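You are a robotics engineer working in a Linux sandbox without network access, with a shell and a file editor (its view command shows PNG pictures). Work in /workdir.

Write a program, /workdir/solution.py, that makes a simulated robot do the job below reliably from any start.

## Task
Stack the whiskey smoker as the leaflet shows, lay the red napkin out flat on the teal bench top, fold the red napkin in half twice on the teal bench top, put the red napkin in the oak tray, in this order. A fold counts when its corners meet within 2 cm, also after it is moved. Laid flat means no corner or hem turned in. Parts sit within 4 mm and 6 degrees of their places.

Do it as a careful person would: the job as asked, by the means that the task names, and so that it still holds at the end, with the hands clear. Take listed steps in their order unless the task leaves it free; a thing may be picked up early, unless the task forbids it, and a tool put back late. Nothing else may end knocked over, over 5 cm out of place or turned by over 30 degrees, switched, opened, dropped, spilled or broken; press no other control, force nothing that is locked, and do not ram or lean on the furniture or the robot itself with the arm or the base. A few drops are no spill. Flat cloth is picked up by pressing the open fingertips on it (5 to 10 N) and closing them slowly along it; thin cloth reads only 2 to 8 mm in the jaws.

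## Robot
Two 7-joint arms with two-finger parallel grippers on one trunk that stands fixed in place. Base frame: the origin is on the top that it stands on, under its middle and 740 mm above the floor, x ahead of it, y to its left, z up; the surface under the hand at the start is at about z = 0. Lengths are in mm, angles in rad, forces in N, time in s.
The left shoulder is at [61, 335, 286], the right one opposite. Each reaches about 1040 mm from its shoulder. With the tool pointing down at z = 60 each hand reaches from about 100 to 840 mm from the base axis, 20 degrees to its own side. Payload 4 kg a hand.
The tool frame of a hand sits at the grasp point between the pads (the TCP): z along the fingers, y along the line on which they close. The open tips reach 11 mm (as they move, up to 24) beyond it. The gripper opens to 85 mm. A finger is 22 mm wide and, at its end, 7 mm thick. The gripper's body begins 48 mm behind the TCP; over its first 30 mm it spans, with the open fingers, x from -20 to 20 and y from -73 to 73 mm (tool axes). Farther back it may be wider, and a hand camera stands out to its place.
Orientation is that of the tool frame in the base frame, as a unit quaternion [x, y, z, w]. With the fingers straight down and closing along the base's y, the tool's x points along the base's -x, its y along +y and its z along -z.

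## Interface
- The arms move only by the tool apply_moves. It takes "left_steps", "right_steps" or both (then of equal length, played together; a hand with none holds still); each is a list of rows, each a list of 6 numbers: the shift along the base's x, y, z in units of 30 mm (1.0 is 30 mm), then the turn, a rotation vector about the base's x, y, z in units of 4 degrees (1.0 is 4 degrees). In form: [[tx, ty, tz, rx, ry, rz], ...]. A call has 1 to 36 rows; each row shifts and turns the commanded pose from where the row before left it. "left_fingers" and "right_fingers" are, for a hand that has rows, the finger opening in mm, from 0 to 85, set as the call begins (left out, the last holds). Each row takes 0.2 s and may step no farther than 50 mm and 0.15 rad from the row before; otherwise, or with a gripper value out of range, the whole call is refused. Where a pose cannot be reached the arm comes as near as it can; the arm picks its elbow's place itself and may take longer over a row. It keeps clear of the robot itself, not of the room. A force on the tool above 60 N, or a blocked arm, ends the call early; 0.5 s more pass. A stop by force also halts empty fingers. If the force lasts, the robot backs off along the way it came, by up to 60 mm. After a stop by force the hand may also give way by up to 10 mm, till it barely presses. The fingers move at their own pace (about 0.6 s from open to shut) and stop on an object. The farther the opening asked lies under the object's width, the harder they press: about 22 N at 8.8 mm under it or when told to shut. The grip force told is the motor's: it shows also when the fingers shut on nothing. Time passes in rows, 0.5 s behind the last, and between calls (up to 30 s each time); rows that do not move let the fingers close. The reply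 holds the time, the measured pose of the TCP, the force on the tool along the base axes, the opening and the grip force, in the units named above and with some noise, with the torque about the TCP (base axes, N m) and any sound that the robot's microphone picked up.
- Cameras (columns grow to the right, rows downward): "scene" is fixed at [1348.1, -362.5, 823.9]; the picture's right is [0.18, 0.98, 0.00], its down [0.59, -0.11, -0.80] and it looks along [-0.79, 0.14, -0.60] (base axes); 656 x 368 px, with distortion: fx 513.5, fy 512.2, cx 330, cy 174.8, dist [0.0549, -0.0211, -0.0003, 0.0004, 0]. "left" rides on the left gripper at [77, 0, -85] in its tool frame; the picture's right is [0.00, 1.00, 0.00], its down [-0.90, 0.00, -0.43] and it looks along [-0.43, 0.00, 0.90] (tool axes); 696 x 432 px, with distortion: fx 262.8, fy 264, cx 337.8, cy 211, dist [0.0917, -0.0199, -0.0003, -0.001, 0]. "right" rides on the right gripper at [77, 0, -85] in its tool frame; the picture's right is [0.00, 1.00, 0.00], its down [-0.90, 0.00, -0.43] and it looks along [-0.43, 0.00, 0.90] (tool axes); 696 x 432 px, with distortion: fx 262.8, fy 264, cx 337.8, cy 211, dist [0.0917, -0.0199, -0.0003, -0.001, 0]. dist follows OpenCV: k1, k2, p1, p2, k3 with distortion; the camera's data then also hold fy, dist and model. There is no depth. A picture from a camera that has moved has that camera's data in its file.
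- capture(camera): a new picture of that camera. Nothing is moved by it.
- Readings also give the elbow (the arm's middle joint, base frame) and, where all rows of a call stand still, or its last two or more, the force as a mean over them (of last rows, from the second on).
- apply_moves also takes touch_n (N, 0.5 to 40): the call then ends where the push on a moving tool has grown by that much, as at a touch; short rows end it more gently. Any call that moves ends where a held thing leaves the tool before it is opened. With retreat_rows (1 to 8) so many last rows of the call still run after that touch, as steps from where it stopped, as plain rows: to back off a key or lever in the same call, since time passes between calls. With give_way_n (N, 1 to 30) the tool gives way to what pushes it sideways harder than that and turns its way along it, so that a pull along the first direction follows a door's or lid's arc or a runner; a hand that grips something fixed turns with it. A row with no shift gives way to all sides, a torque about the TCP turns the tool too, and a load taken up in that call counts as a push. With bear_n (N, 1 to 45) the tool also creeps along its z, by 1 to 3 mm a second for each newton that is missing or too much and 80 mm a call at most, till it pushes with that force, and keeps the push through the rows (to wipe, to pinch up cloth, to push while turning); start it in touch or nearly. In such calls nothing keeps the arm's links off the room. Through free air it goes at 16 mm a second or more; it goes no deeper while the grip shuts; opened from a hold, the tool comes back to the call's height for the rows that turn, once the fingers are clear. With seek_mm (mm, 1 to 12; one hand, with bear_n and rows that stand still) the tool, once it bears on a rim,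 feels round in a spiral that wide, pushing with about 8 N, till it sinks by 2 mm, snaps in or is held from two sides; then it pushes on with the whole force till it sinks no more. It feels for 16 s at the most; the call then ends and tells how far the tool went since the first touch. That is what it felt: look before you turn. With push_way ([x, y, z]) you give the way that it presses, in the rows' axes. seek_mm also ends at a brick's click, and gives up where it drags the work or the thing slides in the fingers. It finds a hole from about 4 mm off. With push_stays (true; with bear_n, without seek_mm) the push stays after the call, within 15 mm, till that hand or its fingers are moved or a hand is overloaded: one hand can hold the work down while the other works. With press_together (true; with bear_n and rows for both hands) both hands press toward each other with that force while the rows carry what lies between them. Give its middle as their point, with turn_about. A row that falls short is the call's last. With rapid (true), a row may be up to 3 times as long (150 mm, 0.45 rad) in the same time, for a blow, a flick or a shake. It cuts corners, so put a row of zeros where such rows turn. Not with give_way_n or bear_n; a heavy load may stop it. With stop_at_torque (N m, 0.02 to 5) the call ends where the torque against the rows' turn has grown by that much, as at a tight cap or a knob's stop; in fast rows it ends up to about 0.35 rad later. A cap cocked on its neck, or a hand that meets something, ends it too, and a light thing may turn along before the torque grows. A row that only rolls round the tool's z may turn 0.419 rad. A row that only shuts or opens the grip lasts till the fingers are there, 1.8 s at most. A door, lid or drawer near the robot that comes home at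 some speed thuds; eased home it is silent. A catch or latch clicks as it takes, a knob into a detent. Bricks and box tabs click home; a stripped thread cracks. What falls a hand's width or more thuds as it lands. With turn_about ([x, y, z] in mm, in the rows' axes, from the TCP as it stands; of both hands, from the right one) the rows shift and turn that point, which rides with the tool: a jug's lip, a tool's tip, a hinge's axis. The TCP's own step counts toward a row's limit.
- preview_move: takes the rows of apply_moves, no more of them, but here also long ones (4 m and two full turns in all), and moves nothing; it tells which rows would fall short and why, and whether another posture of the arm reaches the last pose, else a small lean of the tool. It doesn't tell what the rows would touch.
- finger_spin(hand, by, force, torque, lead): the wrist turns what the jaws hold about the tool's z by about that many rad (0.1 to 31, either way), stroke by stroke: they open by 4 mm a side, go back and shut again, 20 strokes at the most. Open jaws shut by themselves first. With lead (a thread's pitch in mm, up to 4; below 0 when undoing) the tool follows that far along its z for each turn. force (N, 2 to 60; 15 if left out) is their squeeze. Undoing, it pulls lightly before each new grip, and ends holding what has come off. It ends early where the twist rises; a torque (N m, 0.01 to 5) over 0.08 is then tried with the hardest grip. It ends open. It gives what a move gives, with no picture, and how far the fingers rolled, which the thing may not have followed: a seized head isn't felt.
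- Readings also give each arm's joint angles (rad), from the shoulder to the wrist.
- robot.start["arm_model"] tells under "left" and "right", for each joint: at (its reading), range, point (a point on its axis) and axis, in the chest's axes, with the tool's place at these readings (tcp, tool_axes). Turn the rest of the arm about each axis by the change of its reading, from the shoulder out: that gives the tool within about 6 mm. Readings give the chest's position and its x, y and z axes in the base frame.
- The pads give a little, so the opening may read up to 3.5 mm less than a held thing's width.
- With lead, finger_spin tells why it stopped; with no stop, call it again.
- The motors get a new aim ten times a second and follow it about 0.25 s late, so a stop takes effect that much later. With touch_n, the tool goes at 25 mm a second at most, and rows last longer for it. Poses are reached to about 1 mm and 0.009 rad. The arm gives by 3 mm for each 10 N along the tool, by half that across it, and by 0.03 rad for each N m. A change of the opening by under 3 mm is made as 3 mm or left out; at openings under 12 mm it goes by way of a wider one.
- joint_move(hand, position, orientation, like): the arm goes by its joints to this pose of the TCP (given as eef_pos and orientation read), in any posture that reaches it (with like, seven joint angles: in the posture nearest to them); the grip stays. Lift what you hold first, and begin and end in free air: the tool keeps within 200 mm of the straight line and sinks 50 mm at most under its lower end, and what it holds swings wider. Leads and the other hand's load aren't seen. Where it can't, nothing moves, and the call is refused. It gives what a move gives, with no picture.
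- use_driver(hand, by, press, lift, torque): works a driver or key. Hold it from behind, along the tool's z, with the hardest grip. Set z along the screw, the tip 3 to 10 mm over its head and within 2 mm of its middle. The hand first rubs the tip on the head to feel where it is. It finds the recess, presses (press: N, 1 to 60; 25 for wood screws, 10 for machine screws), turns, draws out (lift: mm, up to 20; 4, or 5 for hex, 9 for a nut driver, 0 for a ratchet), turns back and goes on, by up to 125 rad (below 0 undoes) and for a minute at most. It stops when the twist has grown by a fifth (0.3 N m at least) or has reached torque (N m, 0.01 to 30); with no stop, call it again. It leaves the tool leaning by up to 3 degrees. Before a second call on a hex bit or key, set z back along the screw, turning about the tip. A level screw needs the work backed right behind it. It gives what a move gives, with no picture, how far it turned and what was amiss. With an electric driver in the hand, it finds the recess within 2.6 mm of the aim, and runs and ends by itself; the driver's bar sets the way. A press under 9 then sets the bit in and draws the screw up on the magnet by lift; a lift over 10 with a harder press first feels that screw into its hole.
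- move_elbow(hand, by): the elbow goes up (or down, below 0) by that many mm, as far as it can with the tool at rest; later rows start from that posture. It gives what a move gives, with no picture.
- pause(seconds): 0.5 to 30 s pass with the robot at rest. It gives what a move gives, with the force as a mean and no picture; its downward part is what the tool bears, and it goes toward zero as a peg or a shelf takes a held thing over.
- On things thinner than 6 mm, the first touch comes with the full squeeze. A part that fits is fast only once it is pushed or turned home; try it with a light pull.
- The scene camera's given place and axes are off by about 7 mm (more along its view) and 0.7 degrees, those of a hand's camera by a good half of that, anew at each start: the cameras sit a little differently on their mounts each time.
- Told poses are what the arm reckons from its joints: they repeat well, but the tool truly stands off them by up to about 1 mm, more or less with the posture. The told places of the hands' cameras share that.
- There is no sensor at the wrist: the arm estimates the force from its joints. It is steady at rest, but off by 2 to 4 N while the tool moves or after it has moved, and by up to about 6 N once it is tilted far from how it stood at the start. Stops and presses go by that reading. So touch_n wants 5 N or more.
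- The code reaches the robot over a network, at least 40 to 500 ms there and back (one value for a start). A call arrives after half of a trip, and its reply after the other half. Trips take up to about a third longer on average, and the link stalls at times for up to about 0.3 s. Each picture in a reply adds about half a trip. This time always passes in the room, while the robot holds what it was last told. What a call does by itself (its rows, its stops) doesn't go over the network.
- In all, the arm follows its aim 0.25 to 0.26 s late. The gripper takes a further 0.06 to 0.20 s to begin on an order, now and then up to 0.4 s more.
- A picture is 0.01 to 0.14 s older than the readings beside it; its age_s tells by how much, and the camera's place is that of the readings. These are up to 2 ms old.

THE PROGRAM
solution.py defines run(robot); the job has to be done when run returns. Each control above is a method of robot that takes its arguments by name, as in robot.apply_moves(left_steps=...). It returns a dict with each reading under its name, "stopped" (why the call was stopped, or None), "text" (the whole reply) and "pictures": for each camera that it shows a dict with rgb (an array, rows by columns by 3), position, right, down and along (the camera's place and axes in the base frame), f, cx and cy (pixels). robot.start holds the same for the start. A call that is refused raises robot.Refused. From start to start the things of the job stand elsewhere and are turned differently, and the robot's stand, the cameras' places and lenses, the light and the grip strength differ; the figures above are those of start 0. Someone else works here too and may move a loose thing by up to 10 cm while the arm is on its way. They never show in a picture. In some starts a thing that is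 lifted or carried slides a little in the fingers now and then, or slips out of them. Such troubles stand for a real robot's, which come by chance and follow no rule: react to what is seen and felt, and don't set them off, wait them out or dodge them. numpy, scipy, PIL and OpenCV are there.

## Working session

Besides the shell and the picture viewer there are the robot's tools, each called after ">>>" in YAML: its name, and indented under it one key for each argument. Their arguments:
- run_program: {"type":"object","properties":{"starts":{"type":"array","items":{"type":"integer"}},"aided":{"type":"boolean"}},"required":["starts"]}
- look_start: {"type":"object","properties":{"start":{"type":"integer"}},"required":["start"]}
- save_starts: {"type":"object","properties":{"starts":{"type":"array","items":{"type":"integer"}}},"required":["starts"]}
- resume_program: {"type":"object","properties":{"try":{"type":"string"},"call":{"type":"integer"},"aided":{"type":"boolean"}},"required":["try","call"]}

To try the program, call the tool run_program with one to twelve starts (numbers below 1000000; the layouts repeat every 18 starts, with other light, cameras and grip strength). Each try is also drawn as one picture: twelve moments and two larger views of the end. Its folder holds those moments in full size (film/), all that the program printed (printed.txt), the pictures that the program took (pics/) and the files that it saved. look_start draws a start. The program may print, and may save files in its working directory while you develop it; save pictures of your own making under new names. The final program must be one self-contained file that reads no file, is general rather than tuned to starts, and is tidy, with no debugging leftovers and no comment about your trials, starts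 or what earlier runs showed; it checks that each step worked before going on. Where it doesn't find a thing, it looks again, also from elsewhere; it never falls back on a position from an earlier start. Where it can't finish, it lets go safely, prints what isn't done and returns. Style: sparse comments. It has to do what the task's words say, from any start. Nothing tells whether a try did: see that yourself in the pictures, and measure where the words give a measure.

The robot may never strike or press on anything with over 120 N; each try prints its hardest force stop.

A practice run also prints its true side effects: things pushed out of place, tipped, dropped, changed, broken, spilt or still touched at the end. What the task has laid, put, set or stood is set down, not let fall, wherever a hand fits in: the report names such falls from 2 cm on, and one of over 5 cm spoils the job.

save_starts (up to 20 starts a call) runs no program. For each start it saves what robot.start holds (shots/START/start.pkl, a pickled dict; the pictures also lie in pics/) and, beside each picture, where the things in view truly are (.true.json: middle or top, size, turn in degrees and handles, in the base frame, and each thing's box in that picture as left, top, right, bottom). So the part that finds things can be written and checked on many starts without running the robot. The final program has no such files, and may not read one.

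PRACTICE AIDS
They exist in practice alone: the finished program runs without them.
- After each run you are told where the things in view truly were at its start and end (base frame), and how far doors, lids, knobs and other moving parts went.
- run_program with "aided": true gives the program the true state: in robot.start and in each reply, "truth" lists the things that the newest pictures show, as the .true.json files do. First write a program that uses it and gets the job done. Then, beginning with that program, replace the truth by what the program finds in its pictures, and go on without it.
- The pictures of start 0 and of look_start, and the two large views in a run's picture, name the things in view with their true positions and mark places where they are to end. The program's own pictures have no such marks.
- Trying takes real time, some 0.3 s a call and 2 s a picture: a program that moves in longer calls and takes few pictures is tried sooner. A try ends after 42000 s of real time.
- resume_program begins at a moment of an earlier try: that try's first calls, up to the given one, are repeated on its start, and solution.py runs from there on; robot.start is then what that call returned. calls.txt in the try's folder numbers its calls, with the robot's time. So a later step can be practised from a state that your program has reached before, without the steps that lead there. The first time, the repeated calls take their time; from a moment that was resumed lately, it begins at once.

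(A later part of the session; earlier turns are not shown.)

```bash
cd /workdir && cat src/f_napkin.py
```

```text
TIPS = tip_reach(0)
BITE, BITE_DEPTH = 45, 30


class Napkin:
    """Finding, pinching and letting go of the napkin."""
    PARKED = {'left': Pose(265, 70, 300, 90), 'right': Pose(-230, -60, 330, 135)}

    def __init__(self, arms, bench):
        self.arms, self.bench = arms, bench

    def holds(self, hand):
        return 0.6 < self.arms.width(hand) < 14

    def overview(self):
        """Looks at the whole napkin from above, with both hands empty."""
        arms, centre = self.arms, np.zeros(2)
        for attempt in range(5):
            pose = Pose(np.clip(centre[0], -250, 90), np.clip(centre[1], -150, 130) - 60, 430 + 15 * attempt, 180, 10)
            arms.travel(200, dict(left=85, right=85), left=self.PARKED['left'], right=pose)
            for hand in HANDS if attempt == 0 else ():
                arms.straighten(hand)
            cloth = Cloth(arms.look('right'), centre)
            if cloth.whole:
                break
            centre = cloth.middle if cloth.area > 600 else 200 * way(90 + 120 * attempt)
        if cloth.area < 5000:
            raise Failed('the napkin was not found')
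        return cloth

    def usable(self, corner):
        """Whether both fingers find the bench top, or both the tray's floor, at a corner."""
        bench, fingers = self.bench, corner.place + np.outer((-16, 8, 34), corner.inward)
        return bench.is_tray(fingers, -34).all() or (not bench.is_tray(fingers, 20).any() and fingers[:, 1].max() < bench.front)

    def grip_at(self, corner, heading):
        place = corner.place + corner.inward * (BITE_DEPTH - BITE / 2)
        return Pose(*place, (TRAY_FLOOR + 3) * self.bench.is_tray(place) + tip_reach(BITE) + 4, heading)

    def headings(self, corners, line):
        """For each hand the heading that shuts along its corner's diagonal and leaves room for both, and its cost."""
        arms, options = self.arms, []
        for hand, corner in corners.items():
            options.append([])
            for i, heading in enumerate(heading_of(corner.inward) + np.array([90, 270, 65, 115, 245, 295])):
                if arms.can_head(hand, corner.place, heading, 20):
                    pose = arms.unwound(hand, self.grip_at(corner, heading))
                    twist = abs(pose.heading - line)
                    options[-1].append((pose, 1.5 * (i > 1) + max(twist - 70, 0) / 8 + twist / 500
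                                        + max(6 - self.bench.room(pose, BITE), 0)))

        def cost(choice):
            poses = dict(zip(corners, (pose for pose, _ in choice)))
            apart = cdist(*(self.bench.hand_points(poses.get(hand, self.PARKED[hand]), BITE) for hand in HANDS)).min()
            return sum(own for _, own in choice) + 0.5 * max(45 - apart, 0)

        best = min(product(*options), key=cost)
        return {hand: pose.heading for hand, (pose, _) in zip(corners, best)}, cost(best)

    def press(self, hand, pose):
        self.arms.move(**{hand: [pose._replace(z=pose.z + 25), pose]}, speed=30)
        self.arms.rest([hand], 2, bear_n=8)

    def shut(self, follows):
        """Shuts pressed fingers along the cloth, while each hand shifts as given and rises as its tips come forward."""
        arms, rise = self.arms, TIPS - tip_reach(BITE)
        arms.play({hand: [arms.row(*follow / 2, rise / 2)] * 2 + [arms.row(0, 0, 1)] for hand, follow in follows.items()},
                  {hand: 4 for hand in follows})
        arms.play({hand: [arms.row(0, 0, 1), arms.row(0, 0, 0)] for hand in follows}, {hand: 0 for hand in follows})
        return all(map(self.holds, follows))

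    def pinch(self, hand, corner, heading):
        """From just above a corner, looks at it once more and pinches it."""
        arms = self.arms
        for attempt in range(3):
            cloth = Cloth(arms.look(hand), corner.place, 120)
            near = [c for c in cloth.corners if norm(c.place - corner.place) < 35 and c.inward @ corner.inward > 0.5]
            if near:
                found = min(near, key=lambda c: norm(c.place - corner.place) + 3 * min(c.flaw, 5))
                if found.flaw > 2.5 > corner.flaw:
                    found = found._replace(inward=corner.inward)
                heading -= np.clip(np.degrees(np.arcsin(cross(corner.inward, found.inward))), -15, 15)
                corner = found
            elif cloth.grid.read(cloth.mask, corner.place + 18 * corner.inward) < 0.5:
                return False
            if not self.usable(corner._replace(place=corner.place + 4 * corner.inward)):
                return False
            pose = self.grip_at(corner._replace(place=corner.place + 2 * attempt ** 2 * corner.inward), heading)
            self.press(hand, pose)
            # The hand follows the outer finger, so that the inner one stays put and the napkin does not slide.
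            across = way(heading + 90)
            if self.shut({hand: across * np.sign(across @ corner.inward) * BITE / 2}):
                return True
            arms.move(**{hand: [arms.raised(hand, 50), pose._replace(z=95)]})
            arms.rest([hand], 1, BITE)
        return False

    def take(self, corners, headings):
        """Pinches these corners, one hand after the other."""
        self.arms.travel(190, {hand: BITE for hand in corners},
                         **{hand: self.grip_at(c, headings[hand])._replace(z=95) for hand, c in corners.items()})
        return all(self.pinch(hand, corner, headings[hand]) for hand, corner in corners.items())

    def release(self, hands):
        arms = self.arms
        arms.rest(hands, 1, 32)
        arms.move(**{hand: arms.raised(hand, 110) for hand in hands}, speed=30)

    def iron(self, strokes, stations, floor):
        """Shut fingers pass through stations of (distance along the stroke, height of their tips over the floor)."""
        arms = self.arms
        arms.glide({hand: [Pose(*(start[:2] + outward * along), floor + height + TIPS, *start[3:]) for along, height in stations]
                    for hand, (start, outward) in strokes.items()}, 14, {hand: 0 for hand in strokes})
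        arms.move(**{hand: arms.raised(hand, 110) for hand in strokes})

    def release_tips(self, outwards, floor=0):
        """Lets go of pinched tips with the inner finger pinning the cloth, and presses out their humps."""
        arms = self.arms
        starts = {hand: arms.pose(hand) for hand in outwards}
        arms.glide({hand: [start._replace(z=floor + TIPS + z) for z in (2, -1.5)] for hand, start in starts.items()}, 14)
        arms.play({hand: [arms.row(*outward * 8, -0.2)] * 2 for hand, outward in outwards.items()}, {hand: 32 for hand in outwards})
        arms.glide({hand: [arms.raised(hand, floor + 62)] for hand in outwards})
        self.iron({hand: (starts[hand], outwards[hand]) for hand in outwards},
                  [(-12, 37), (-12, 36), (-12, 15), (9, 15), (9, -2), (9, -2.5), (9, 9)], floor)

    def lay_down(self):
        """Lowers whatever the hands still hold onto the bench."""
        arms = self.arms
        held = [hand for hand in HANDS if self.holds(hand)]
        if held:
            paths = {}
            for hand in held:
                pose = arms.pose(hand)
                u = -MIRROR[hand] * (120 if len(held) == 2 else 60)
                if pose.z > 60:
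                    paths[hand] = [pose._replace(z=max(pose.z, 150)), Pose(u, 20, max(pose.z, 150), 90), Pose(u, -100, 45, 90)]
            if paths:
                arms.move(**{hand: paths.get(hand, arms.pose(hand) if hand in held else self.PARKED[hand]) for hand in HANDS})
            self.release(held)

    def recover(self):
        for hand in HANDS:
            self.arms.glide({hand: [self.arms.raised(hand, 120)]}, 20)
            self.arms.raise_elbow(hand)
        self.lay_down()


class Spreader(Napkin):
    def best_pair(self, cloth, idle):
        """The two corners most likely to be neighbours, with their headings. After passes in vain, others get a turn."""
        corners = [c for c in cloth.corners if self.usable(c)]
        pairs = [(cloth.pair_doubt(a, b) + 0.8 * max(idle - 1, 0) * np.random.normal(), a, b)
                 for a, b in permutations(corners, 2) if 195 < norm(a.place - b.place) < SIDE + 30]
        best, best_cost = None, 26
        for doubt, a, b in sorted(pairs, key=lambda pair: pair[0])[:16]:
            right, left = sorted((a, b), key=lambda c: c.place @ (1, 0.6))
            pair, line = {'left': left, 'right': right}, heading_of(left.place - right.place)
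            if all(230 < norm(c.place - self.arms.shoulder(hand)) < 760 for hand, c in pair.items()):
                headings, cost = self.headings(pair, line)
                cost += doubt + abs(line - 90) / 60 - (a.place + b.place)[1] / 600
                # A side hem that is turned in falls open only once the napkin hangs from another side.
                cost += 10 * (idle % 2 == 1 and cloth.area > 0.75 * SIDE ** 2 and abs(line - 90) < 35)
                if cost < best_cost:
                    best, best_cost = (pair, headings), cost
        return best

    def trail(self, cloth, folded):
        """Picks the napkin up at one place and draws it out across the bench. Of a folded one it takes the top layer."""
        arms, bench, grid = self.arms, self.bench, cloth.grid
        hand = 'left' if cloth.middle[0] > -60 else 'right'
        reach = norm(grid.uv - arms.shoulder(hand))
        free = (bench.is_top(grid.uv, 20) | bench.is_tray(grid.uv, -60)) & ~(bench.is_tray(grid.uv, 45) & bench.is_top(grid.uv))
        depth = ndimage.distance_transform_edt(cloth.mask) * grid.step * (free & (reach > 240) & (reach < 740))
        if depth.max() < 10:
            raise Failed('no part of the napkin is within reach')
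        inside = grid.uv[depth > min(30, 0.8 * depth.max())]
        if folded:
            holds = [c._replace(place=inside[norm(inside - c.place).argmin()], flaw=6 - c.place @ (0.02, 0.03))
                     for c in cloth.corners]
        else:
            holds = [c._replace(flaw=min(c.flaw, 6)) for c in cloth.corners if 240 < norm(c.place - arms.shoulder(hand)) < 740]
        holds = [c for c in holds if self.usable(c)]
        holds += [Corner(0, inside[np.random.randint(len(inside))], way(180), 6 + 4 * folded) for _ in range(3)]
        hold = min(holds, key=lambda c: self.headings({hand: c}, 135)[1] + c.flaw + 4 * np.random.random())
        other = HANDS[hand == 'left']
        arms.travel(200, **{other: self.PARKED[other]})
        if self.take({hand: hold}, self.headings({hand: hold}, 135)[0]):
            up = arms.pose(hand)._replace(u=cloth.middle[0], v=cloth.middle[1], z=330)
            arms.move(**{hand: [up, Pose(-80, 90, 430, 135), Pose(-80, 90, 340, 135), Pose(100, -110, 45, 135)]}, speed=30)

    def hang(self):
        """Lifts the held corners and swings them abreast, keeping their distance."""
        arms = self.arms
        starts = {hand: arms.pose(hand) for hand in HANDS}
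        left, right = (np.array(starts[hand][:2]) for hand in HANDS)
        half, paths = norm(left - right) / 2, {hand: [] for hand in HANDS}
        if half < 71:
            return False
        for hand, k in product(HANDS, np.linspace(0, 1, 5)):
            end = arms.unwound(hand, Pose(-MIRROR[hand] * half, 60, 390, 90))
            middle = (1 - k) * (left + right) / 2 + k * np.array([0, 60])
            place = middle - MIRROR[hand] * half * way((1 - k) * heading_of(left - right) + k * 90)
            paths[hand].append(Pose(*place, 100 + 290 * k, (1 - k) * starts[hand].heading + k * end.heading))
        return arms.move(**paths)

    def spread(self, full_span):
        """Pulls the held napkin taut and draws it up over the bench's front edge."""
        arms, bench = self.arms, self.bench
        if not self.hang():
            return
        if not full_span:
            arms.glide({hand: [Pose(-MIRROR[hand] * (HALF + 8), 60, 390, 90)] for hand in HANDS}, 5, touch_n=6)
        half = (arms.pose('left').u - arms.pose('right').u) / 2 + (2 if full_span else -4)
        end = max(-158, np.interp(-half + np.arange(-55, 16, 10), *bench.back).max() + 30)
        paths = {}
        for hand in HANDS:
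            u, sign = -MIRROR[hand] * half - 15, MIRROR[hand]
            turn = next((t for t in (45, 60, 75) if bench.room(Pose(u - 13 * sign, end - 13, TIPS, 90 + sign * t), 0) > 3), 90)
            paths[hand] = [Pose(u, bench.front + 50, 390, 90), Pose(u, bench.front + 50, 150, 90), Pose(u, bench.front - 20, 70, 90),
                           Pose(u, end + 20, 55, 90 + sign * turn), Pose(u, end, 34, 90 + sign * turn)]
        if all(map(self.holds, HANDS)) and arms.move(speed=40, **paths) and abs(half - 146) < 12:
            self.release_tips({hand: unit(np.array([-MIRROR[hand], -1.0])) for hand in HANDS})

    def smooth(self, corner):
        """Strokes a tip that stands up outward and presses it down."""
        arms, hand = self.arms, 'left' if corner.place[0] > 0 else 'right'
        other = HANDS[hand == 'left']
        starts = [Pose(*corner.place, TIPS, heading_of(corner.inward) + turn) for turn in (90, 270, 135, 225, 45, 315, 180)]
        start = max((pose for pose in starts if arms.can_head(hand, corner.place, pose.heading)),
                    key=lambda pose: min(self.bench.room(pose._replace(v=pose.v + 5), 0), 6))
        if self.bench.room(start._replace(v=start.v + 5), 0) > 2:
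            arms.travel(190, {hand: 0}, **{hand: start._replace(z=95), other: self.PARKED[other]})
            self.iron({hand: (start, -corner.inward)}, [(-corner.flaw - 24, 30), (-corner.flaw - 24, 5), (-7, 5), (-7, -2),
                                                        (-7, -2.5), (-7, 9)], 0)

    def well_placed(self, corners):
        """Whether the flat napkin lies squarely enough on the bench top, with room for the hands at its sides."""
        places = np.array([c.place for c in corners])
        skew = (heading_of(places[1] - places[0]) + 45) % 90 - 45
        side = places[np.argsort(places[:, 0])[:2]].mean(0)
        return abs(skew) < 25 and self.bench.is_top(places, 2).all() and self.bench.room(Pose(*side, TIPS, 270), BITE) > 5

    def lay_flat(self, folded=False):
        """Returns the corners of the flat napkin."""
        best, idle, smoothed, taken = 0, 0, False, True
        for _ in range(24):
            cloth = self.overview()
            corners = cloth.rectangle(SIDE, SIDE, 13)
            if corners and self.well_placed(corners):
                blunt = [c for c in corners if c.flaw > 10.5]
                if not blunt:
                    return corners
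                if not smoothed and max(c.flaw for c in blunt) < 28:
                    for corner in blunt:
                        self.smooth(corner)
                    smoothed = True
                    continue
            idle = 0 if taken and cloth.area > min(1.05 * best, 0.95 * SIDE ** 2) else idle + 1
            best, smoothed = max(best, cloth.area), False
            folded = folded and cloth.area < 0.62 * SIDE ** 2 or any(cloth.rectangle(n, HALF, 20) for n in (SIDE, HALF))
            choice = self.best_pair(cloth, idle) if idle < 5 and not folded else None
            if choice is None:
                self.trail(cloth, folded)
                best, taken, folded = 0, True, False
            elif taken := self.take(*choice):
                self.spread(abs(norm(choice[0]['left'].place - choice[0]['right'].place) - SIDE) < 10)
            self.lay_down()
        raise Failed('the napkin could not be laid flat')
```

```bash
cd /workdir && cat src/c_arms.py src/e_cloth.py
```

```text
class Arms:
    """Moves and looks, in bench coordinates."""

    def __init__(self, robot):
        self.robot, self.state, self.frame = robot, robot.start, Frame()
        self.mount = {hand: np.zeros(6) for hand in HANDS}
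        chest = np.array(robot.start['chest position'])
        self.shoulders = {hand: chest + robot.start['arm_model'][hand]['point'][1] for hand in HANDS}

    def shoulder(self, hand):
        return self.frame.from_base(self.shoulders[hand])[:2]

    def outward(self, hand, uv):
        return heading_of(np.asarray(uv) - self.shoulder(hand))

    def unwound(self, hand, pose):
        """The wrist cannot turn through the heading that points straight away from the shoulder."""
        outward = self.outward(hand, pose[:2])
        return pose._replace(heading=outward + (pose.heading - outward) % 360)

    def can_head(self, hand, uv, heading, margin=25):
        return abs(wrap(heading - self.outward(hand, uv))) > margin

    def attitude(self, hand, pose):
        """The tool's rotation at a pose, leaning as far as it takes to keep the wrist within reach."""
        rotation = self.frame.rotation(pose)
        arm, tool = self.frame.to_base(pose[:3]) - self.shoulders[hand], rotation.apply([0, 0, 1])
        cosines = (arm @ arm + HAND_LENGTH ** 2 - np.square(WRIST_REACH)) / (2 * norm(arm) * HAND_LENGTH)
        angle = np.arccos(unit(arm) @ tool)
        excess = angle - np.clip(angle, *np.arccos(np.clip(cosines, -1, 1)))
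        return Rotation.from_rotvec(unit(np.cross(tool, arm)) * excess) * rotation

    def rotation(self, hand):
        return Rotation.from_quat(self.state[hand + '_orientation'])

    def pose(self, hand):
        rises = self.rotation(hand).as_matrix()[2]
        spin = wrap(heading_of(rises) + 90) - 90 if rises[2] > -0.7 else 0
        unspun = self.rotation(hand) * Rotation.from_euler('z', -spin, degrees=True)
        yaw, pitch, roll = (unspun * DOWN.inv()).as_euler('ZYX', degrees=True)
        pose = Pose(*self.frame.from_base(self.state[hand + '_eef_pos']), yaw - self.frame.yaw, pitch, roll, spin)
        pose = self.unwound(hand, pose)
        wound = np.degrees(self.state[hand + '_joint angles'][6]) * MIRROR[hand]
        slip = wound + 180 - (pose.heading - spin - self.outward(hand, pose[:2]))
        return pose._replace(heading=pose.heading + 360 * round(slip / 360))

    def width(self, hand):
        return self.state[hand + '_width']

    def look(self, hand):
        picture = self.robot.capture(camera=hand)['pictures'][hand]
        return HandView(picture, self.frame, self.state[hand + '_eef_pos'], self.rotation(hand), self.width(hand),
                        self.mount[hand])

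    def play(self, rows, fingers=None, **options):
        for first in range(0, len(next(iter(rows.values()))), 36):
            steps = {hand + '_steps': np.array(rows[hand][first:first + 36], float).tolist() for hand in rows}
            steps.update({hand + '_fingers': float(w) for hand, w in (fingers or {}).items() if first == 0})
            self.state = self.robot.apply_moves(**steps, **options)
            if self.state['stopped']:
                break
        return self.state['stopped']

    def row(self, *shift):
        return np.r_[np.array(shift) @ self.frame.axes / 30, 0, 0, 0]

    def rest(self, hands, rows=2, opening=None, **options):
        fingers = None if opening is None else {hand: opening for hand in hands}
        return self.play({hand: np.zeros((rows, 6)) for hand in hands}, fingers, **options)

    def glide(self, paths, speed=45, fingers=None, settle=0, **options):
        """Both hands pass through their poses in step. Returns why they were stopped, if they were."""
        now = {hand: self.pose(hand) for hand in paths}
        turned = {hand: self.rotation(hand) for hand in paths}
        rows = {hand: [] for hand in paths}
        for i in range(max(map(len, paths.values()))):
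            aims = {hand: self.unwound(hand, path[min(i, len(path) - 1)]) for hand, path in paths.items()}
            spans = {hand: np.subtract(aims[hand], now[hand]) for hand in paths}
            count = int(max(max(norm(s[:3]) / speed, norm(s[3:]) / 8) for s in spans.values())) + 1
            for hand, span in spans.items():
                shift = span[:3] @ self.frame.axes / count
                for k in range(1, count + 1):
                    rotation = self.attitude(hand, Pose(*(now[hand] + span * k / count)))
                    turn = (rotation * turned[hand].inv()).as_rotvec(degrees=True)
                    turn *= min(1, 8.5 / max(norm(turn), 1e-9))
                    turned[hand] = Rotation.from_rotvec(turn, degrees=True) * turned[hand]
                    rows[hand].append(np.r_[shift / 30, turn / 4])
            now = aims
        return self.play({hand: rows[hand] + [np.zeros(6)] * settle for hand in rows}, fingers, **options)

    def miss(self, hand, pose):
        turn = (self.attitude(hand, pose) * self.rotation(hand).inv()).magnitude()
        return max(norm(np.subtract(self.pose(hand)[:3], pose[:3])), np.degrees(turn) / 2)

    def move(self, speed=45, fingers=None, within=3.0, **paths):
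        """Glides and makes sure of the arrival. Returns False where a held thing left the fingers."""
        paths = {hand: [path] if isinstance(path, Pose) else list(path) for hand, path in paths.items()}
        for _ in range(4):
            stopped = self.glide(paths, speed, fingers, settle=int(within < 2))
            if stopped and 'left the tool' in stopped:
                return False
            if stopped:
                raise Blocked('an arm was stopped on its way: ' + stopped)
            paths, fingers = {hand: path[-1:] for hand, path in paths.items()}, None
            if all(self.miss(hand, path[0]) <= within for hand, path in paths.items()):
                return True
        if any(self.miss(hand, path[0]) > 12 for hand, path in paths.items()):
            raise Blocked('a pose is out of reach')
        return True

    def raised(self, hand, z):
        pose = self.pose(hand)
        return pose._replace(z=max(z, pose.z))

    def travel(self, height, fingers=None, **poses):
        """Up to that height, across, and down to the poses."""
        return self.move(fingers=fingers, **{hand: [self.raised(hand, height), pose._replace(z=max(height, pose.z)), pose]
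                                             for hand, pose in poses.items()})

    def take_posture(self, hand, pose):
        """Goes to a pose with the elbow up and the wrist unwound."""
        pose = self.unwound(hand, pose)
        outward = self.outward(hand, pose[:2])
        swing, wrist = np.radians([outward + self.frame.yaw, pose.heading - outward - 180]) * MIRROR[hand]
        try:
            self.state = self.robot.joint_move(
                hand=hand, position=self.frame.to_base(pose[:3]).tolist(),
                orientation=self.frame.rotation(pose).as_quat().tolist(),
                like=[float(swing), 0.5, 0.0, 1.1, 0.0, 1.5, float(wrist)])
        except self.robot.Refused:
            self.move(**{hand: pose})
            self.raise_elbow(hand)

    def straighten(self, hand):
        """Brings an arm in free air back to its usual posture."""
        if self.state[hand + '_joint angles'][5] < 0.3:
            self.take_posture(hand, self.pose(hand))
        self.raise_elbow(hand)

    def raise_elbow(self, hand):
        try:
            self.state = self.robot.move_elbow(hand=hand, by=200)
        except self.robot.Refused:
            pass


# inward halves the corner; flaw is about 1 for a square, sharp corner between straight hems.
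Corner = namedtuple('Corner', 'index place inward flaw')


class Cloth:
    """The napkin's outline as one picture shows it."""

    def __init__(self, view, centre=(0, 0), span=300, z=1.0):
        self.view, self.grid = view, Grid(np.subtract(centre, span), np.add(centre, span), span / 300)
        grid = self.grid
        self.rgb, seen = view.colours(grid.uv, z)
        green, yellow = tints(self.rgb, seen)
        seen[[0, -1]] = seen[:, [0, -1]] = False
        red = redness(green, yellow) * seen
        core = largest(grid.grow(grid.grow(red > 0.3, 3), -5))
        self.mask = ndimage.binary_fill_holes(largest((red > 0.2) & grid.grow(core, 14)))
        self.area = self.mask.sum() * grid.step ** 2
        self.corners, self.whole = [], False
        if self.area < 600:
            return
        self.middle = grid.uv[self.mask].mean(0)
        points = ndimage.gaussian_filter1d(grid.place(outline(self.mask)[::-1]), 1.5, axis=0, mode='wrap')
        run = np.r_[0, np.cumsum(norm(np.diff(points, axis=0)))]
        self.points = np.stack([np.interp(np.arange(0, run[-1]), run, c) for c in points.T], -1)
        self.hidden = grid.read(grid.grow(~seen, 4), self.points) > 0
        self.whole = not self.hidden.any()
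        self.hemmed = self.find_hems(green)
        before, after = self.points - np.roll(self.points, 16, 0), np.roll(self.points, -16, 0) - self.points
        turn = np.degrees(np.arctan2(cross(before, after), (before * after).sum(1)))
        peaks = (turn > 30) & (turn == ndimage.maximum_filter1d(turn, 31, mode='wrap'))
        self.corners = [self.corner(i) for i in np.nonzero(peaks)[0] if not self.part(self.hidden, i - 15, i + 15).any()]

    @staticmethod
    def part(values, first, last):
        return np.take(values, np.arange(first, last), 0, mode='wrap')

    def find_hems(self, green):
        """Which points of the outline lie on a hem, not on a fold: the first stripe runs one check inside a hem."""
        along = unit(np.roll(self.points, -8, 0) - np.roll(self.points, 8, 0))
        depths = np.arange(14, 49)
        across = self.grid.read(green, self.points[:, None] + depths[:, None] * (along @ [[0, 1], [-1, 0]])[:, None])
        across = ndimage.uniform_filter1d(across, 15, axis=0, mode='wrap')
        return (np.abs(depths[across.argmax(1)] - CHECK) < 4.5) & (across.max(1) > np.median(across, 1) + 0.04)

    def hems(self, index, near, far):
        """Fits a line to the outline on either side: where they meet, their directions, and how rough they are."""
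        tip, lines, rough = self.points[index], [], 0
        for first, last in ((-far, -near), (near, far)):
            points = self.part(self.points, index + first, index + last)
            middle = points.mean(0)
            along = np.linalg.svd(points - middle)[2][0]
            lines.append((middle, along * np.sign(along @ (middle - tip))))
            rough += np.std(cross(points - middle, along))
        (a, p), (b, q) = lines
        return (a + p * cross(b - a, q) / cross(p, q) if abs(p @ q) < 0.94 else tip), p, q, rough

    def corner(self, index):
        tip = self.points[index]
        meet, p, q, rough = self.hems(index, 8, 55)
        angle = np.degrees(np.arccos(np.clip(p @ q, -1, 1)))
        flaw = rough / 1.5 + abs(angle - 90) / 10 + max(norm(meet - tip) - 2, 0) / 3
        if flaw < 2.5:
            return Corner(index, meet + unit(p + q) * max(norm(meet - tip) - 2, 0), unit(p + q), flaw)
        return Corner(index, tip, unit(self.part(self.points, index - 30, index + 31).mean(0) - tip), flaw)

    def bow(self, a, b):
        """How far the outline from corner a to corner b strays from a straight line."""
        points = self.part(self.points, a.index, a.index + (b.index - a.index) % len(self.points))
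        trim = min(20, len(points) // 3)
        return np.abs(cross(points[trim:len(points) - trim] - a.place, unit(b.place - a.place))).max()

    def rectangle(self, long, short, slack):
        """If the outline is a rectangle of that size, its corners, each with the mm that its tip lacks as flaw."""
        if not self.whole:
            return None
        corners = []
        for index in np.sort(cdist(cv2.boxPoints(cv2.minAreaRect(np.float32(self.points))), self.points).argmin(1)):
            meet, p, q, _ = self.hems(index, 22, 85)
            corners.append(Corner(index, meet, unit(p + q), norm(self.points - meet).min()))
        sides = list(zip(corners, corners[1:] + corners[:1]))
        lengths = np.sort([norm(a.place - b.place) for a, b in sides])
        if np.abs(lengths - [short, short, long, long]).max() < slack and max(self.bow(a, b) for a, b in sides) < slack:
            return corners
        return None

    def doubt(self, corner):
        """From 0 for what is surely one of the napkin's own corners to 8."""
        sides = [self.part(self.hemmed, corner.index + first, corner.index + first + 60) for first in (-72, 12)]
        return 0.6 * min(corner.flaw, 5) + 5 * (1 - np.mean(sides))

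    def pair_doubt(self, a, b):
        """Low where the outline from corner a to corner b is one whole hem."""
        length, run = norm(a.place - b.place), (b.index - a.index) % len(self.points)
        whole = self.part(self.hemmed, a.index, a.index + run).mean() * (run < 1.15 * SIDE) * (length > SIDE - 35)
        return self.doubt(a) + self.doubt(b) - 4 * whole + max(SIDE - 15 - length, 0) / 50
```

```bash
cd /workdir && cat dev/x19.py dev/hooks.py dev/build.sh; cat dev/sq.py; cat dev/S.py
```

```text
LIMIT, AGAIN = 640, 440
_rect = Cloth.rectangle
def _r(s, *a):
    k = _rect(s, *a); log('box', a, k and [(np.round(c.place).tolist(), round(c.flaw)) for c in k]); return k
Cloth.rectangle = _r

def snap(arms, tag):
    p = arms.robot.capture(camera='scene')['pictures']['scene']; _n[0] += 1
    cv2.imwrite('scene%03d.png' % _n[0], p['rgb'][..., ::-1])
    for t in arms.robot.truth:
        if t['name'] == 'red napkin':
            c = arms.frame.from_base(t['own_corners']); log('RES', tag, np.round(c).astype(int).tolist(), 'top', t['top_z'], 'max %.0f' % cdist(c, c).max(), 's', _n[0])

def after(cls, name):
    f = getattr(cls, name)
    def g(s, *a, **k):
        r = f(s, *a, **k); arms = getattr(s, 'arms', s)
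        caller = sys._getframe(1).f_code.co_name
        if name == 'move' and caller not in ('second_fold', 'stow'): return r
        if name in ('gather', 'iron') and caller != 'second_fold': return r
        snap(arms, caller if name == 'move' else name)
        if caller == 'second_fold' and name in ('move', 'gather', 'iron'): arms.look('right')
        if name == 'grip_hems' or name == 'move' and 'left' in k: arms.look('left')
        return r
    setattr(cls, name, g)
for n in ('grip_hems', 'drop_hems', 'gather', 'iron'): after(Folder, n)
after(Arms, 'move')

def vary(f, i):
    f.INSET = (1, 6)[i // 2 % 2]
    f.ARCH = (115, 115, 85)[i % 3]
    f.WIPE = i % 2 == 0
    f.HANG = i % 4 != 1
    log('VARIANT', i, f.INSET, f.ARCH, int(f.WIPE), int(f.HANG))

def run(robot):
    np.random.seed(0)
    arms = Arms(robot); bench = Bench(arms); bench.survey()
    i = VARIANT(robot)
    Stacker(arms, bench).run(); save_setup(arms, bench); log('STACKED call', _count[0])
    s, f = Spreader(arms, bench), Folder(arms, bench)
    _ov = s.overview
    def ov():
        if arms.state['time'] > LIMIT - 90: raise Failed('dev time limit')
        return _ov()
    s.overview = ov
    again = False
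    try:
        while True:
            try:
                k = s.lay_flat(again); again = True; log('FLAT call', _count[0])
                vary(f, i); i += 5
                ok = f.run(k); log('RUN', bool(ok)); print(int(bool(ok)), end=' ')
                if arms.state['time'] > AGAIN and ok: return
                f.lay_down()
            except Blocked as e:
                log('BLOCKED', str(e)); s.recover()
    except Failed as e:
        print(e); log('FAILED', str(e))


import pickle, time, traceback, sys, os
_log = open('log.txt', 'w', buffering=1)
def log(*a):
    print(*[np.round(x, 1).tolist() if isinstance(x, (np.ndarray, tuple)) else round(float(x), 2) if isinstance(x, (float, np.floating)) else x for x in a], file=_log)
_A = []
_count = [0]
class Counting:
    def __init__(s, r): s._r = r; s.start = r.start; s.Refused = r.Refused; s.truth = r.start.get('truth', [])
    def __getattr__(s, n):
        f = getattr(s._r, n)
        def g(**k):
            _count[0] += 1
            out = f(**k)
            if out.get('pictures'): s.truth = out.get('truth', [])
            if n != 'capture':
                a = _A[0] if _A else None
                if a is not None and n != 'preview_move':
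                    keep = a.state; a.state = out
                    hs = [h for h in HANDS if h + '_steps' in k or k.get('hand') == h]
                    log(' #%d t%.0f' % (_count[0], out['time']), ' '.join('%s(%.1f %.1f %.1f h%.0f p%.0f r%.0f s%.0f) w%.1f g%.0f Fz%.0f' % (h[0], *a.pose(h), out[h + '_width'], out[h + '_gripper_force'], out[h + '_ft_force'][2]) for h in hs), {x: k[x] for x in k if x in ('touch_n', 'bear_n', 'seek_mm')} or '', (out['stopped'] or '')[8:70])
                    if n == 'move_elbow' or 'blocked' in (out['stopped'] or ''): log('   J', [np.round(out[h + '_joint angles'], 1).tolist() for h in (hs if n == 'move_elbow' else HANDS)], 'was', np.round(keep[hs[0] + '_joint angles'], 1).tolist())
                    if 'seek_mm' in k: log(out['text'][:400])
                    a.state = keep
            return out
        return g
_init = Arms.__init__
def _i(s, r): _init(s, r); _A.append(s)
Arms.__init__ = _i
_look = Arms.look
_n = [0]
def _l(s, hand):
    v = _look(s, hand); _n[0] += 1; v.index = _n[0]
    d = dict(v.picture); d['rgb'] = cv2.imencode('.png', d['rgb'])[1]
    pickle.dump(dict(picture=d, tcp=v.tcp, quat=v.rotation.as_quat(), width=s.width(hand), frame=(s.frame.origin[:2], s.frame.yaw), mount=s.mount[hand], truth=s.robot.truth, hand=hand), open('v%03d.pkl' % _n[0], 'wb'))
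    log('  look', hand, 'v%03d' % _n[0], sys._getframe(1).f_code.co_name)
    return v
Arms.look = _l
def nap():
    a = _A[0]
    for t in a.robot.truth:
        if t['name'] == 'red napkin':
            c = a.frame.from_base(t['own_corners'])
            log('  NAP', np.round(c).astype(int).tolist(), 'open', t.get('lies_open'), 'top', t.get('top_z'))
            return c
_ci = Cloth.__init__
def _c(s, view, *a, **k):
    _ci(s, view, *a, **k)
    log('  cloth v%03d area %.2f whole %d' % (getattr(view, 'index', 0), s.area / SIDE ** 2, s.whole), ' '.join('(%.0f %.0f f%.1f)' % (*c.place, c.flaw) for c in s.corners)); nap()
Cloth.__init__ = _c
def trace(cls, *names):
    for name in names:
        def make(f, name):
            def g(s, *a, **k):
                log('>', name, *[x.name if isinstance(x, Part) else x for x in a if not isinstance(x, (View, list, dict, Cloth, Corner, tuple))])
                r = f(s, *a, **k)
                if r is not None: log('<', name, r if isinstance(r, (np.ndarray, bool, str, float, int)) else '')
                return r
            return g
        setattr(cls, name, make(getattr(cls, name), name))
trace(Stacker, 'add', 'pick', 'search', 'search_stack', 'measure_top', 'set_down', 'make_room')
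trace(Napkin, 'overview', 'pinch', 'release')
trace(Spreader, 'trail', 'take', 'spread', 'recover', 'lay_down', 'lay_flat', 'smooth')
trace(Folder, "first_fold", "grip_hems", "drop_hems", "second_fold", "stow", "in_tray")
_fm = fit_mount
def fit_mount(*a, **k):
    r = _fm(*a, **k); log('mount', r[0], 'err', r[2]); return r
_run = run
def run(robot):
    try:
        _run(Counting(robot))
    except Exception:
        log(traceback.format_exc()); print(traceback.format_exc()[-150:])
def save_setup(arms, bench):
    pickle.dump(dict(mount=arms.mount, frame=(arms.frame.origin[:2], arms.frame.yaw), places={p.name: v for p, v in bench.places.items()}, front=bench.front, tray=bench.tray, back=bench.back, stacked=len(bench.stacked)), open('setup.pkl', 'wb'))
def restore(robot):
    arms = Arms.__new__(Arms); _A.append(arms); S = SETUP
    arms.robot, arms.state, arms.frame = robot, robot.start, Frame(*S['frame'])
    arms.mount = {h: np.array(m) for h, m in S['mount'].items()}
    arms.shoulders = {'left': np.array([61, 335, 286.]), 'right': np.array([61, -335, 286.])}
    bench = Bench(arms); bench.places = {p: np.array(S['places'][p.name]) for p in PARTS}
    bench.front, bench.tray, bench.back = S['front'], np.array(S['tray']), np.array(S['back'])
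    bench.stacked = list(PARTS[:S.get('stacked', 1)])
    save_setup(arms, bench)
    return arms, bench
def truth_corners(arms, hand='right'):
    v = arms.look(hand)
    for t in arms.robot.truth:
        if t['name'] == 'red napkin': return arms.frame.from_base(t['own_corners']), t
#!/bin/bash
# build.sh xN [setup run] : dev build
cd /workdir; cat src/[a-z]_*.py dev/xlib.py dev/$1.py dev/hooks.py > solution.py
if [ -n "$2" ]; then python3 - $2 >> solution.py <<'P'
import sys, pickle, numpy as np
d = pickle.load(open(f'/workdir/runs/{sys.argv[1]}/setup.pkl', 'rb'))
def plain(x):
    if isinstance(x, dict): return {k: plain(v) for k, v in x.items()}
    if isinstance(x, (tuple, list)): return [plain(v) for v in x]
    return np.asarray(x).tolist()
print('SETUP =', plain(d))
P
fi
python3 -m py_compile solution.py && echo built
"""sq.py run which(1|2) : first inspect view after each fold, ortho with true corners"""
from off import *
import re
ims=[];names=[]; which=int(sys.argv[2]); cols=int(sys.argv[3]) if len(sys.argv)>3 else 5
for d in sorted(glob.glob('/workdir/runs/%s*'%sys.argv[1])):
    run=d.split('/')[-1]; mode=0; var=''
    for line in open(d+'/log.txt'):
        if line.startswith('VARIANT'): var=' '.join(line.split()[2:])
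        if line.startswith('< first_fold'): mode=1
        if line.startswith('< second_fold'): mode=2
        m=re.match(r'\s*look (\w+) v(\d+) inspect',line)
        if m and mode==which:
            mode=0; v=load(run,int(m[2])); k=v.frame.from_base(v.truth['red napkin']['own_corners']); c=v.frame.from_base(v.truth['red napkin']['centre'])[:2]
            g=Grid(c-110,c+110,0.55) if which==2 else Grid(c-(190,100),c+(190,110),0.7)
            im=bgr(v.colours(g.uv,4)[0])
            for i,p in enumerate(k): cv2.circle(im,tuple(np.int32((p[:2]-g.low)/g.step).tolist()),4,[(255,0,0),(0,255,0),(0,255,255),(255,255,255)][i],2)
            ims.append(im); names.append('%s %s %s'%(run[-2:],m[2].lstrip('0'),var))
montage(ims,cols,ims[0].shape[1],ims[0].shape[0],names); print(len(ims))
"""S.py run : compact story of the napkin phase"""
import sys, re, glob, numpy as np
for d in sorted(sum((glob.glob(f'/workdir/runs/{a}*') for a in sys.argv[1:]), [])):
    out = []; t = 0; lines = open(d + '/log.txt').read().split('\n'); mode = ''
    for i, l in enumerate(lines):
        m = re.match(r' #(\d+) t(\d+)', l)
        if m:
            t = int(m[2])
            if 'blocked' in l or 'limit' in l or 'left the' in l: out.append('!%s#%s' % ('blk' if 'blocked' in l else 'F' if 'limit' in l else 'slip', m[1]))
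        if l.startswith('STACKED'): out.append('S%d' % t)
        if l.startswith('VARIANT'): out.append('[%s]' % ' '.join(re.findall(r'\d+', l)[1:]))
        if l.startswith(('RUN', 'FAILED', 'Traceback')): out.append(l[:30].replace('RUN ', '=') + '@%d' % t)
        m = re.match(r'\s+look \w+ v0*(\d+) (overview|look_at_tray|inspect)', l)
        if m and i + 2 < len(lines) and 'NAP' in lines[i + 2]:
            k = np.array(eval(re.search(r'\[\[.*\]\]', lines[i + 2])[0])); o = float(re.search(r'open (\S+)', lines[i + 2])[1])
            D = np.linalg.norm(k[:, None] - k, axis=-1)
            s = 'v%s:%d' % (m[1], o * 100)
            if mode == 'f1': s += '(%d,%d)' % tuple(np.sort(np.sort(D, 1)[:, 1])[[0, -1]])
            if mode in ('f2', 'st'): s += '(%d)' % D.max()
            if m[2] != 'overview' and lines[i + 3].endswith('None'): s += 'x'
            out.append(s)
        m = re.match(r'> (trail|smooth|first_fold|second_fold|stow|recover|lay_flat)', l)
        if m:
            w = m[1]
            if w == 'first_fold': w = 'F1'; mode = 'f1'
            if w == 'second_fold': w = 'F2'; mode = 'f2'
            if w == 'stow': mode = 'st'
            if w == 'lay_flat': mode = ''; w = '|'
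            out.append(w)
        m = re.match(r'< (first_fold|second_fold|stow|take) (\w+)', l)
        if m and m[2] != 'True': out.append('x' + m[1][:4])
    print(d.split('/')[-1].replace('_start', 's'), ' '.join(out), 'end', t)
```

```bash
cd /workdir/dev && python3 S.py 046 && python3 sq.py 046 2 5
```

```text
046s38 S158 | v25:31 v28:97 smooth v29:98 v32:97 smooth v33:97 [6 85 0 1] F1 !slip#158 v34:49(4,5) F2 v48:26(30) stow v56:24(12)x =False@402 | v57:24 FAILED the napkin was not foun@408 end 408
046s39 S171 | v28:31 v31:97 smooth v32:97 v35:98 smooth v36:98 [1 115 1 1] F1 v37:49(5,8) F2 v53:28(22) stow v61:26(21)x =False@416 | v62:26 v63:26 trail v65:22 v68:45 v71:32 FAILED dev time limit@576 end 576
046s40 S195 | v27:31 v30:97 smooth v31:98 v35:98 v36:98 [1 115 1 1] F1 v37:50(1,8) F2 xseco v43:50(329) F2 v59:27(20) stow v67:24(21)x =False@477 | v68:24 v69:24 trail v71:30 FAILED dev time limit@554 end 554
046s41 S146 | v25:31 v28:96 xtake v30:96 v34:99 smooth v35:99 v38:99 smooth smooth smooth v39:100 [6 115 0 1] F1 v40:53(3,15) F2 v54:24(18) stow v62:25(18)x =False@476 | v63:25 v64:25 trail !slip#272 v66:25 v67:25 trail v69:18 trail FAILED dev time limit@566 end 566
046s42 S155 | v25:31 v28:97 v31:98 smooth v32:98 [6 115 0 1] F1 v33:50(7,12) F2 v47:26(27) stow v55:26(160)x =False@378 | v56:26 v57:26 trail v59:23 v62:33 v65:53 v68:42 !slip#313 FAILED dev time limit@575 end 575
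046s43 S157 | v28:31 v31:96 smooth v32:96 [6 115 0 1] F1 v33:48(20,34) F2 v47:26(106) stow v55:28(257)x =False@311 | v56:28 v57:28 trail v59:27 !slip#235 v62:20 v65:18 trail v67:37 v70:63 v73:97 !slip#330 v76:26 FAILED dev time limit@555 end 555
046s44 S176 | v25:31 v28:96 smooth v29:98 v32:98 smooth v33:98 [1 115 1 1] F1 !slip#156 v34:49(9,11) F2 v50:25(24) stow v58:24(15)x =False@457 | v59:24 v60:24 trail xtake v64:25 v65:25 trail v67:21 FAILED dev time limit@606 end 606
046s45 S148 | v25:31 v28:97 smooth v29:97 !slip#124 !slip#132 v32:75 v35:99 smooth v36:99 [6 115 0 1] F1 v37:49(6,13) F2 v51:28(25) stow v59:24(20)x =False@397 | v60:24 FAILED the napkin was not foun@402 end 402
046s46 S160 | v27:31 v30:90 v33:92 v36:97 [1 115 0 0] F1 v37:49(5,5) F2 v51:26(14) stow v58:26(15) =True@413 | v59:26 v60:26 trail v62:28 !slip#257 v65:28 v68:71 FAILED dev time limit@567 end 567
046s47 S162 | v25:31 v28:97 smooth v29:97 !slip#130 v32:98 smooth v33:98 [6 85 1 1] F1 v34:50(10,13) F2 v50:25(18) stow v58:33(242)x =False@388 | v59:33 v60:33 trail xtake v64:34 v65:34 trail v67:24 !slip#291 v70:37 v73:79 !slip#336 FAILED dev time limit@582 end 582
046s48 S225 | v31:31 v34:97 smooth v35:98 v36:98 !slip#159 v39:98 [1 85 1 1] F1 v40:51(16,24) F2 v56:26(134) stow v64:26(178)x =False@474 | v65:26 v66:26 trail v68:24 FAILED dev time limit@552 end 552
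046s49 S163 | v25:31 v28:97 smooth v29:98 [1 115 1 1] F1 v30:49(10,15) F2 v46:26(195) stow v54:27(248)x =False@330 | v55:27 v56:27 trail v58:28 v61:49 !slip#249 v64:23 v68:67 v71:94 v74:99 [1 85 0 0] F1 v75:49(11,40) F2 xseco v79:49(341) F2 xseco v83:48(340) F2 xseco =False@678 | FAILED dev time limit@678 end 678
15
```

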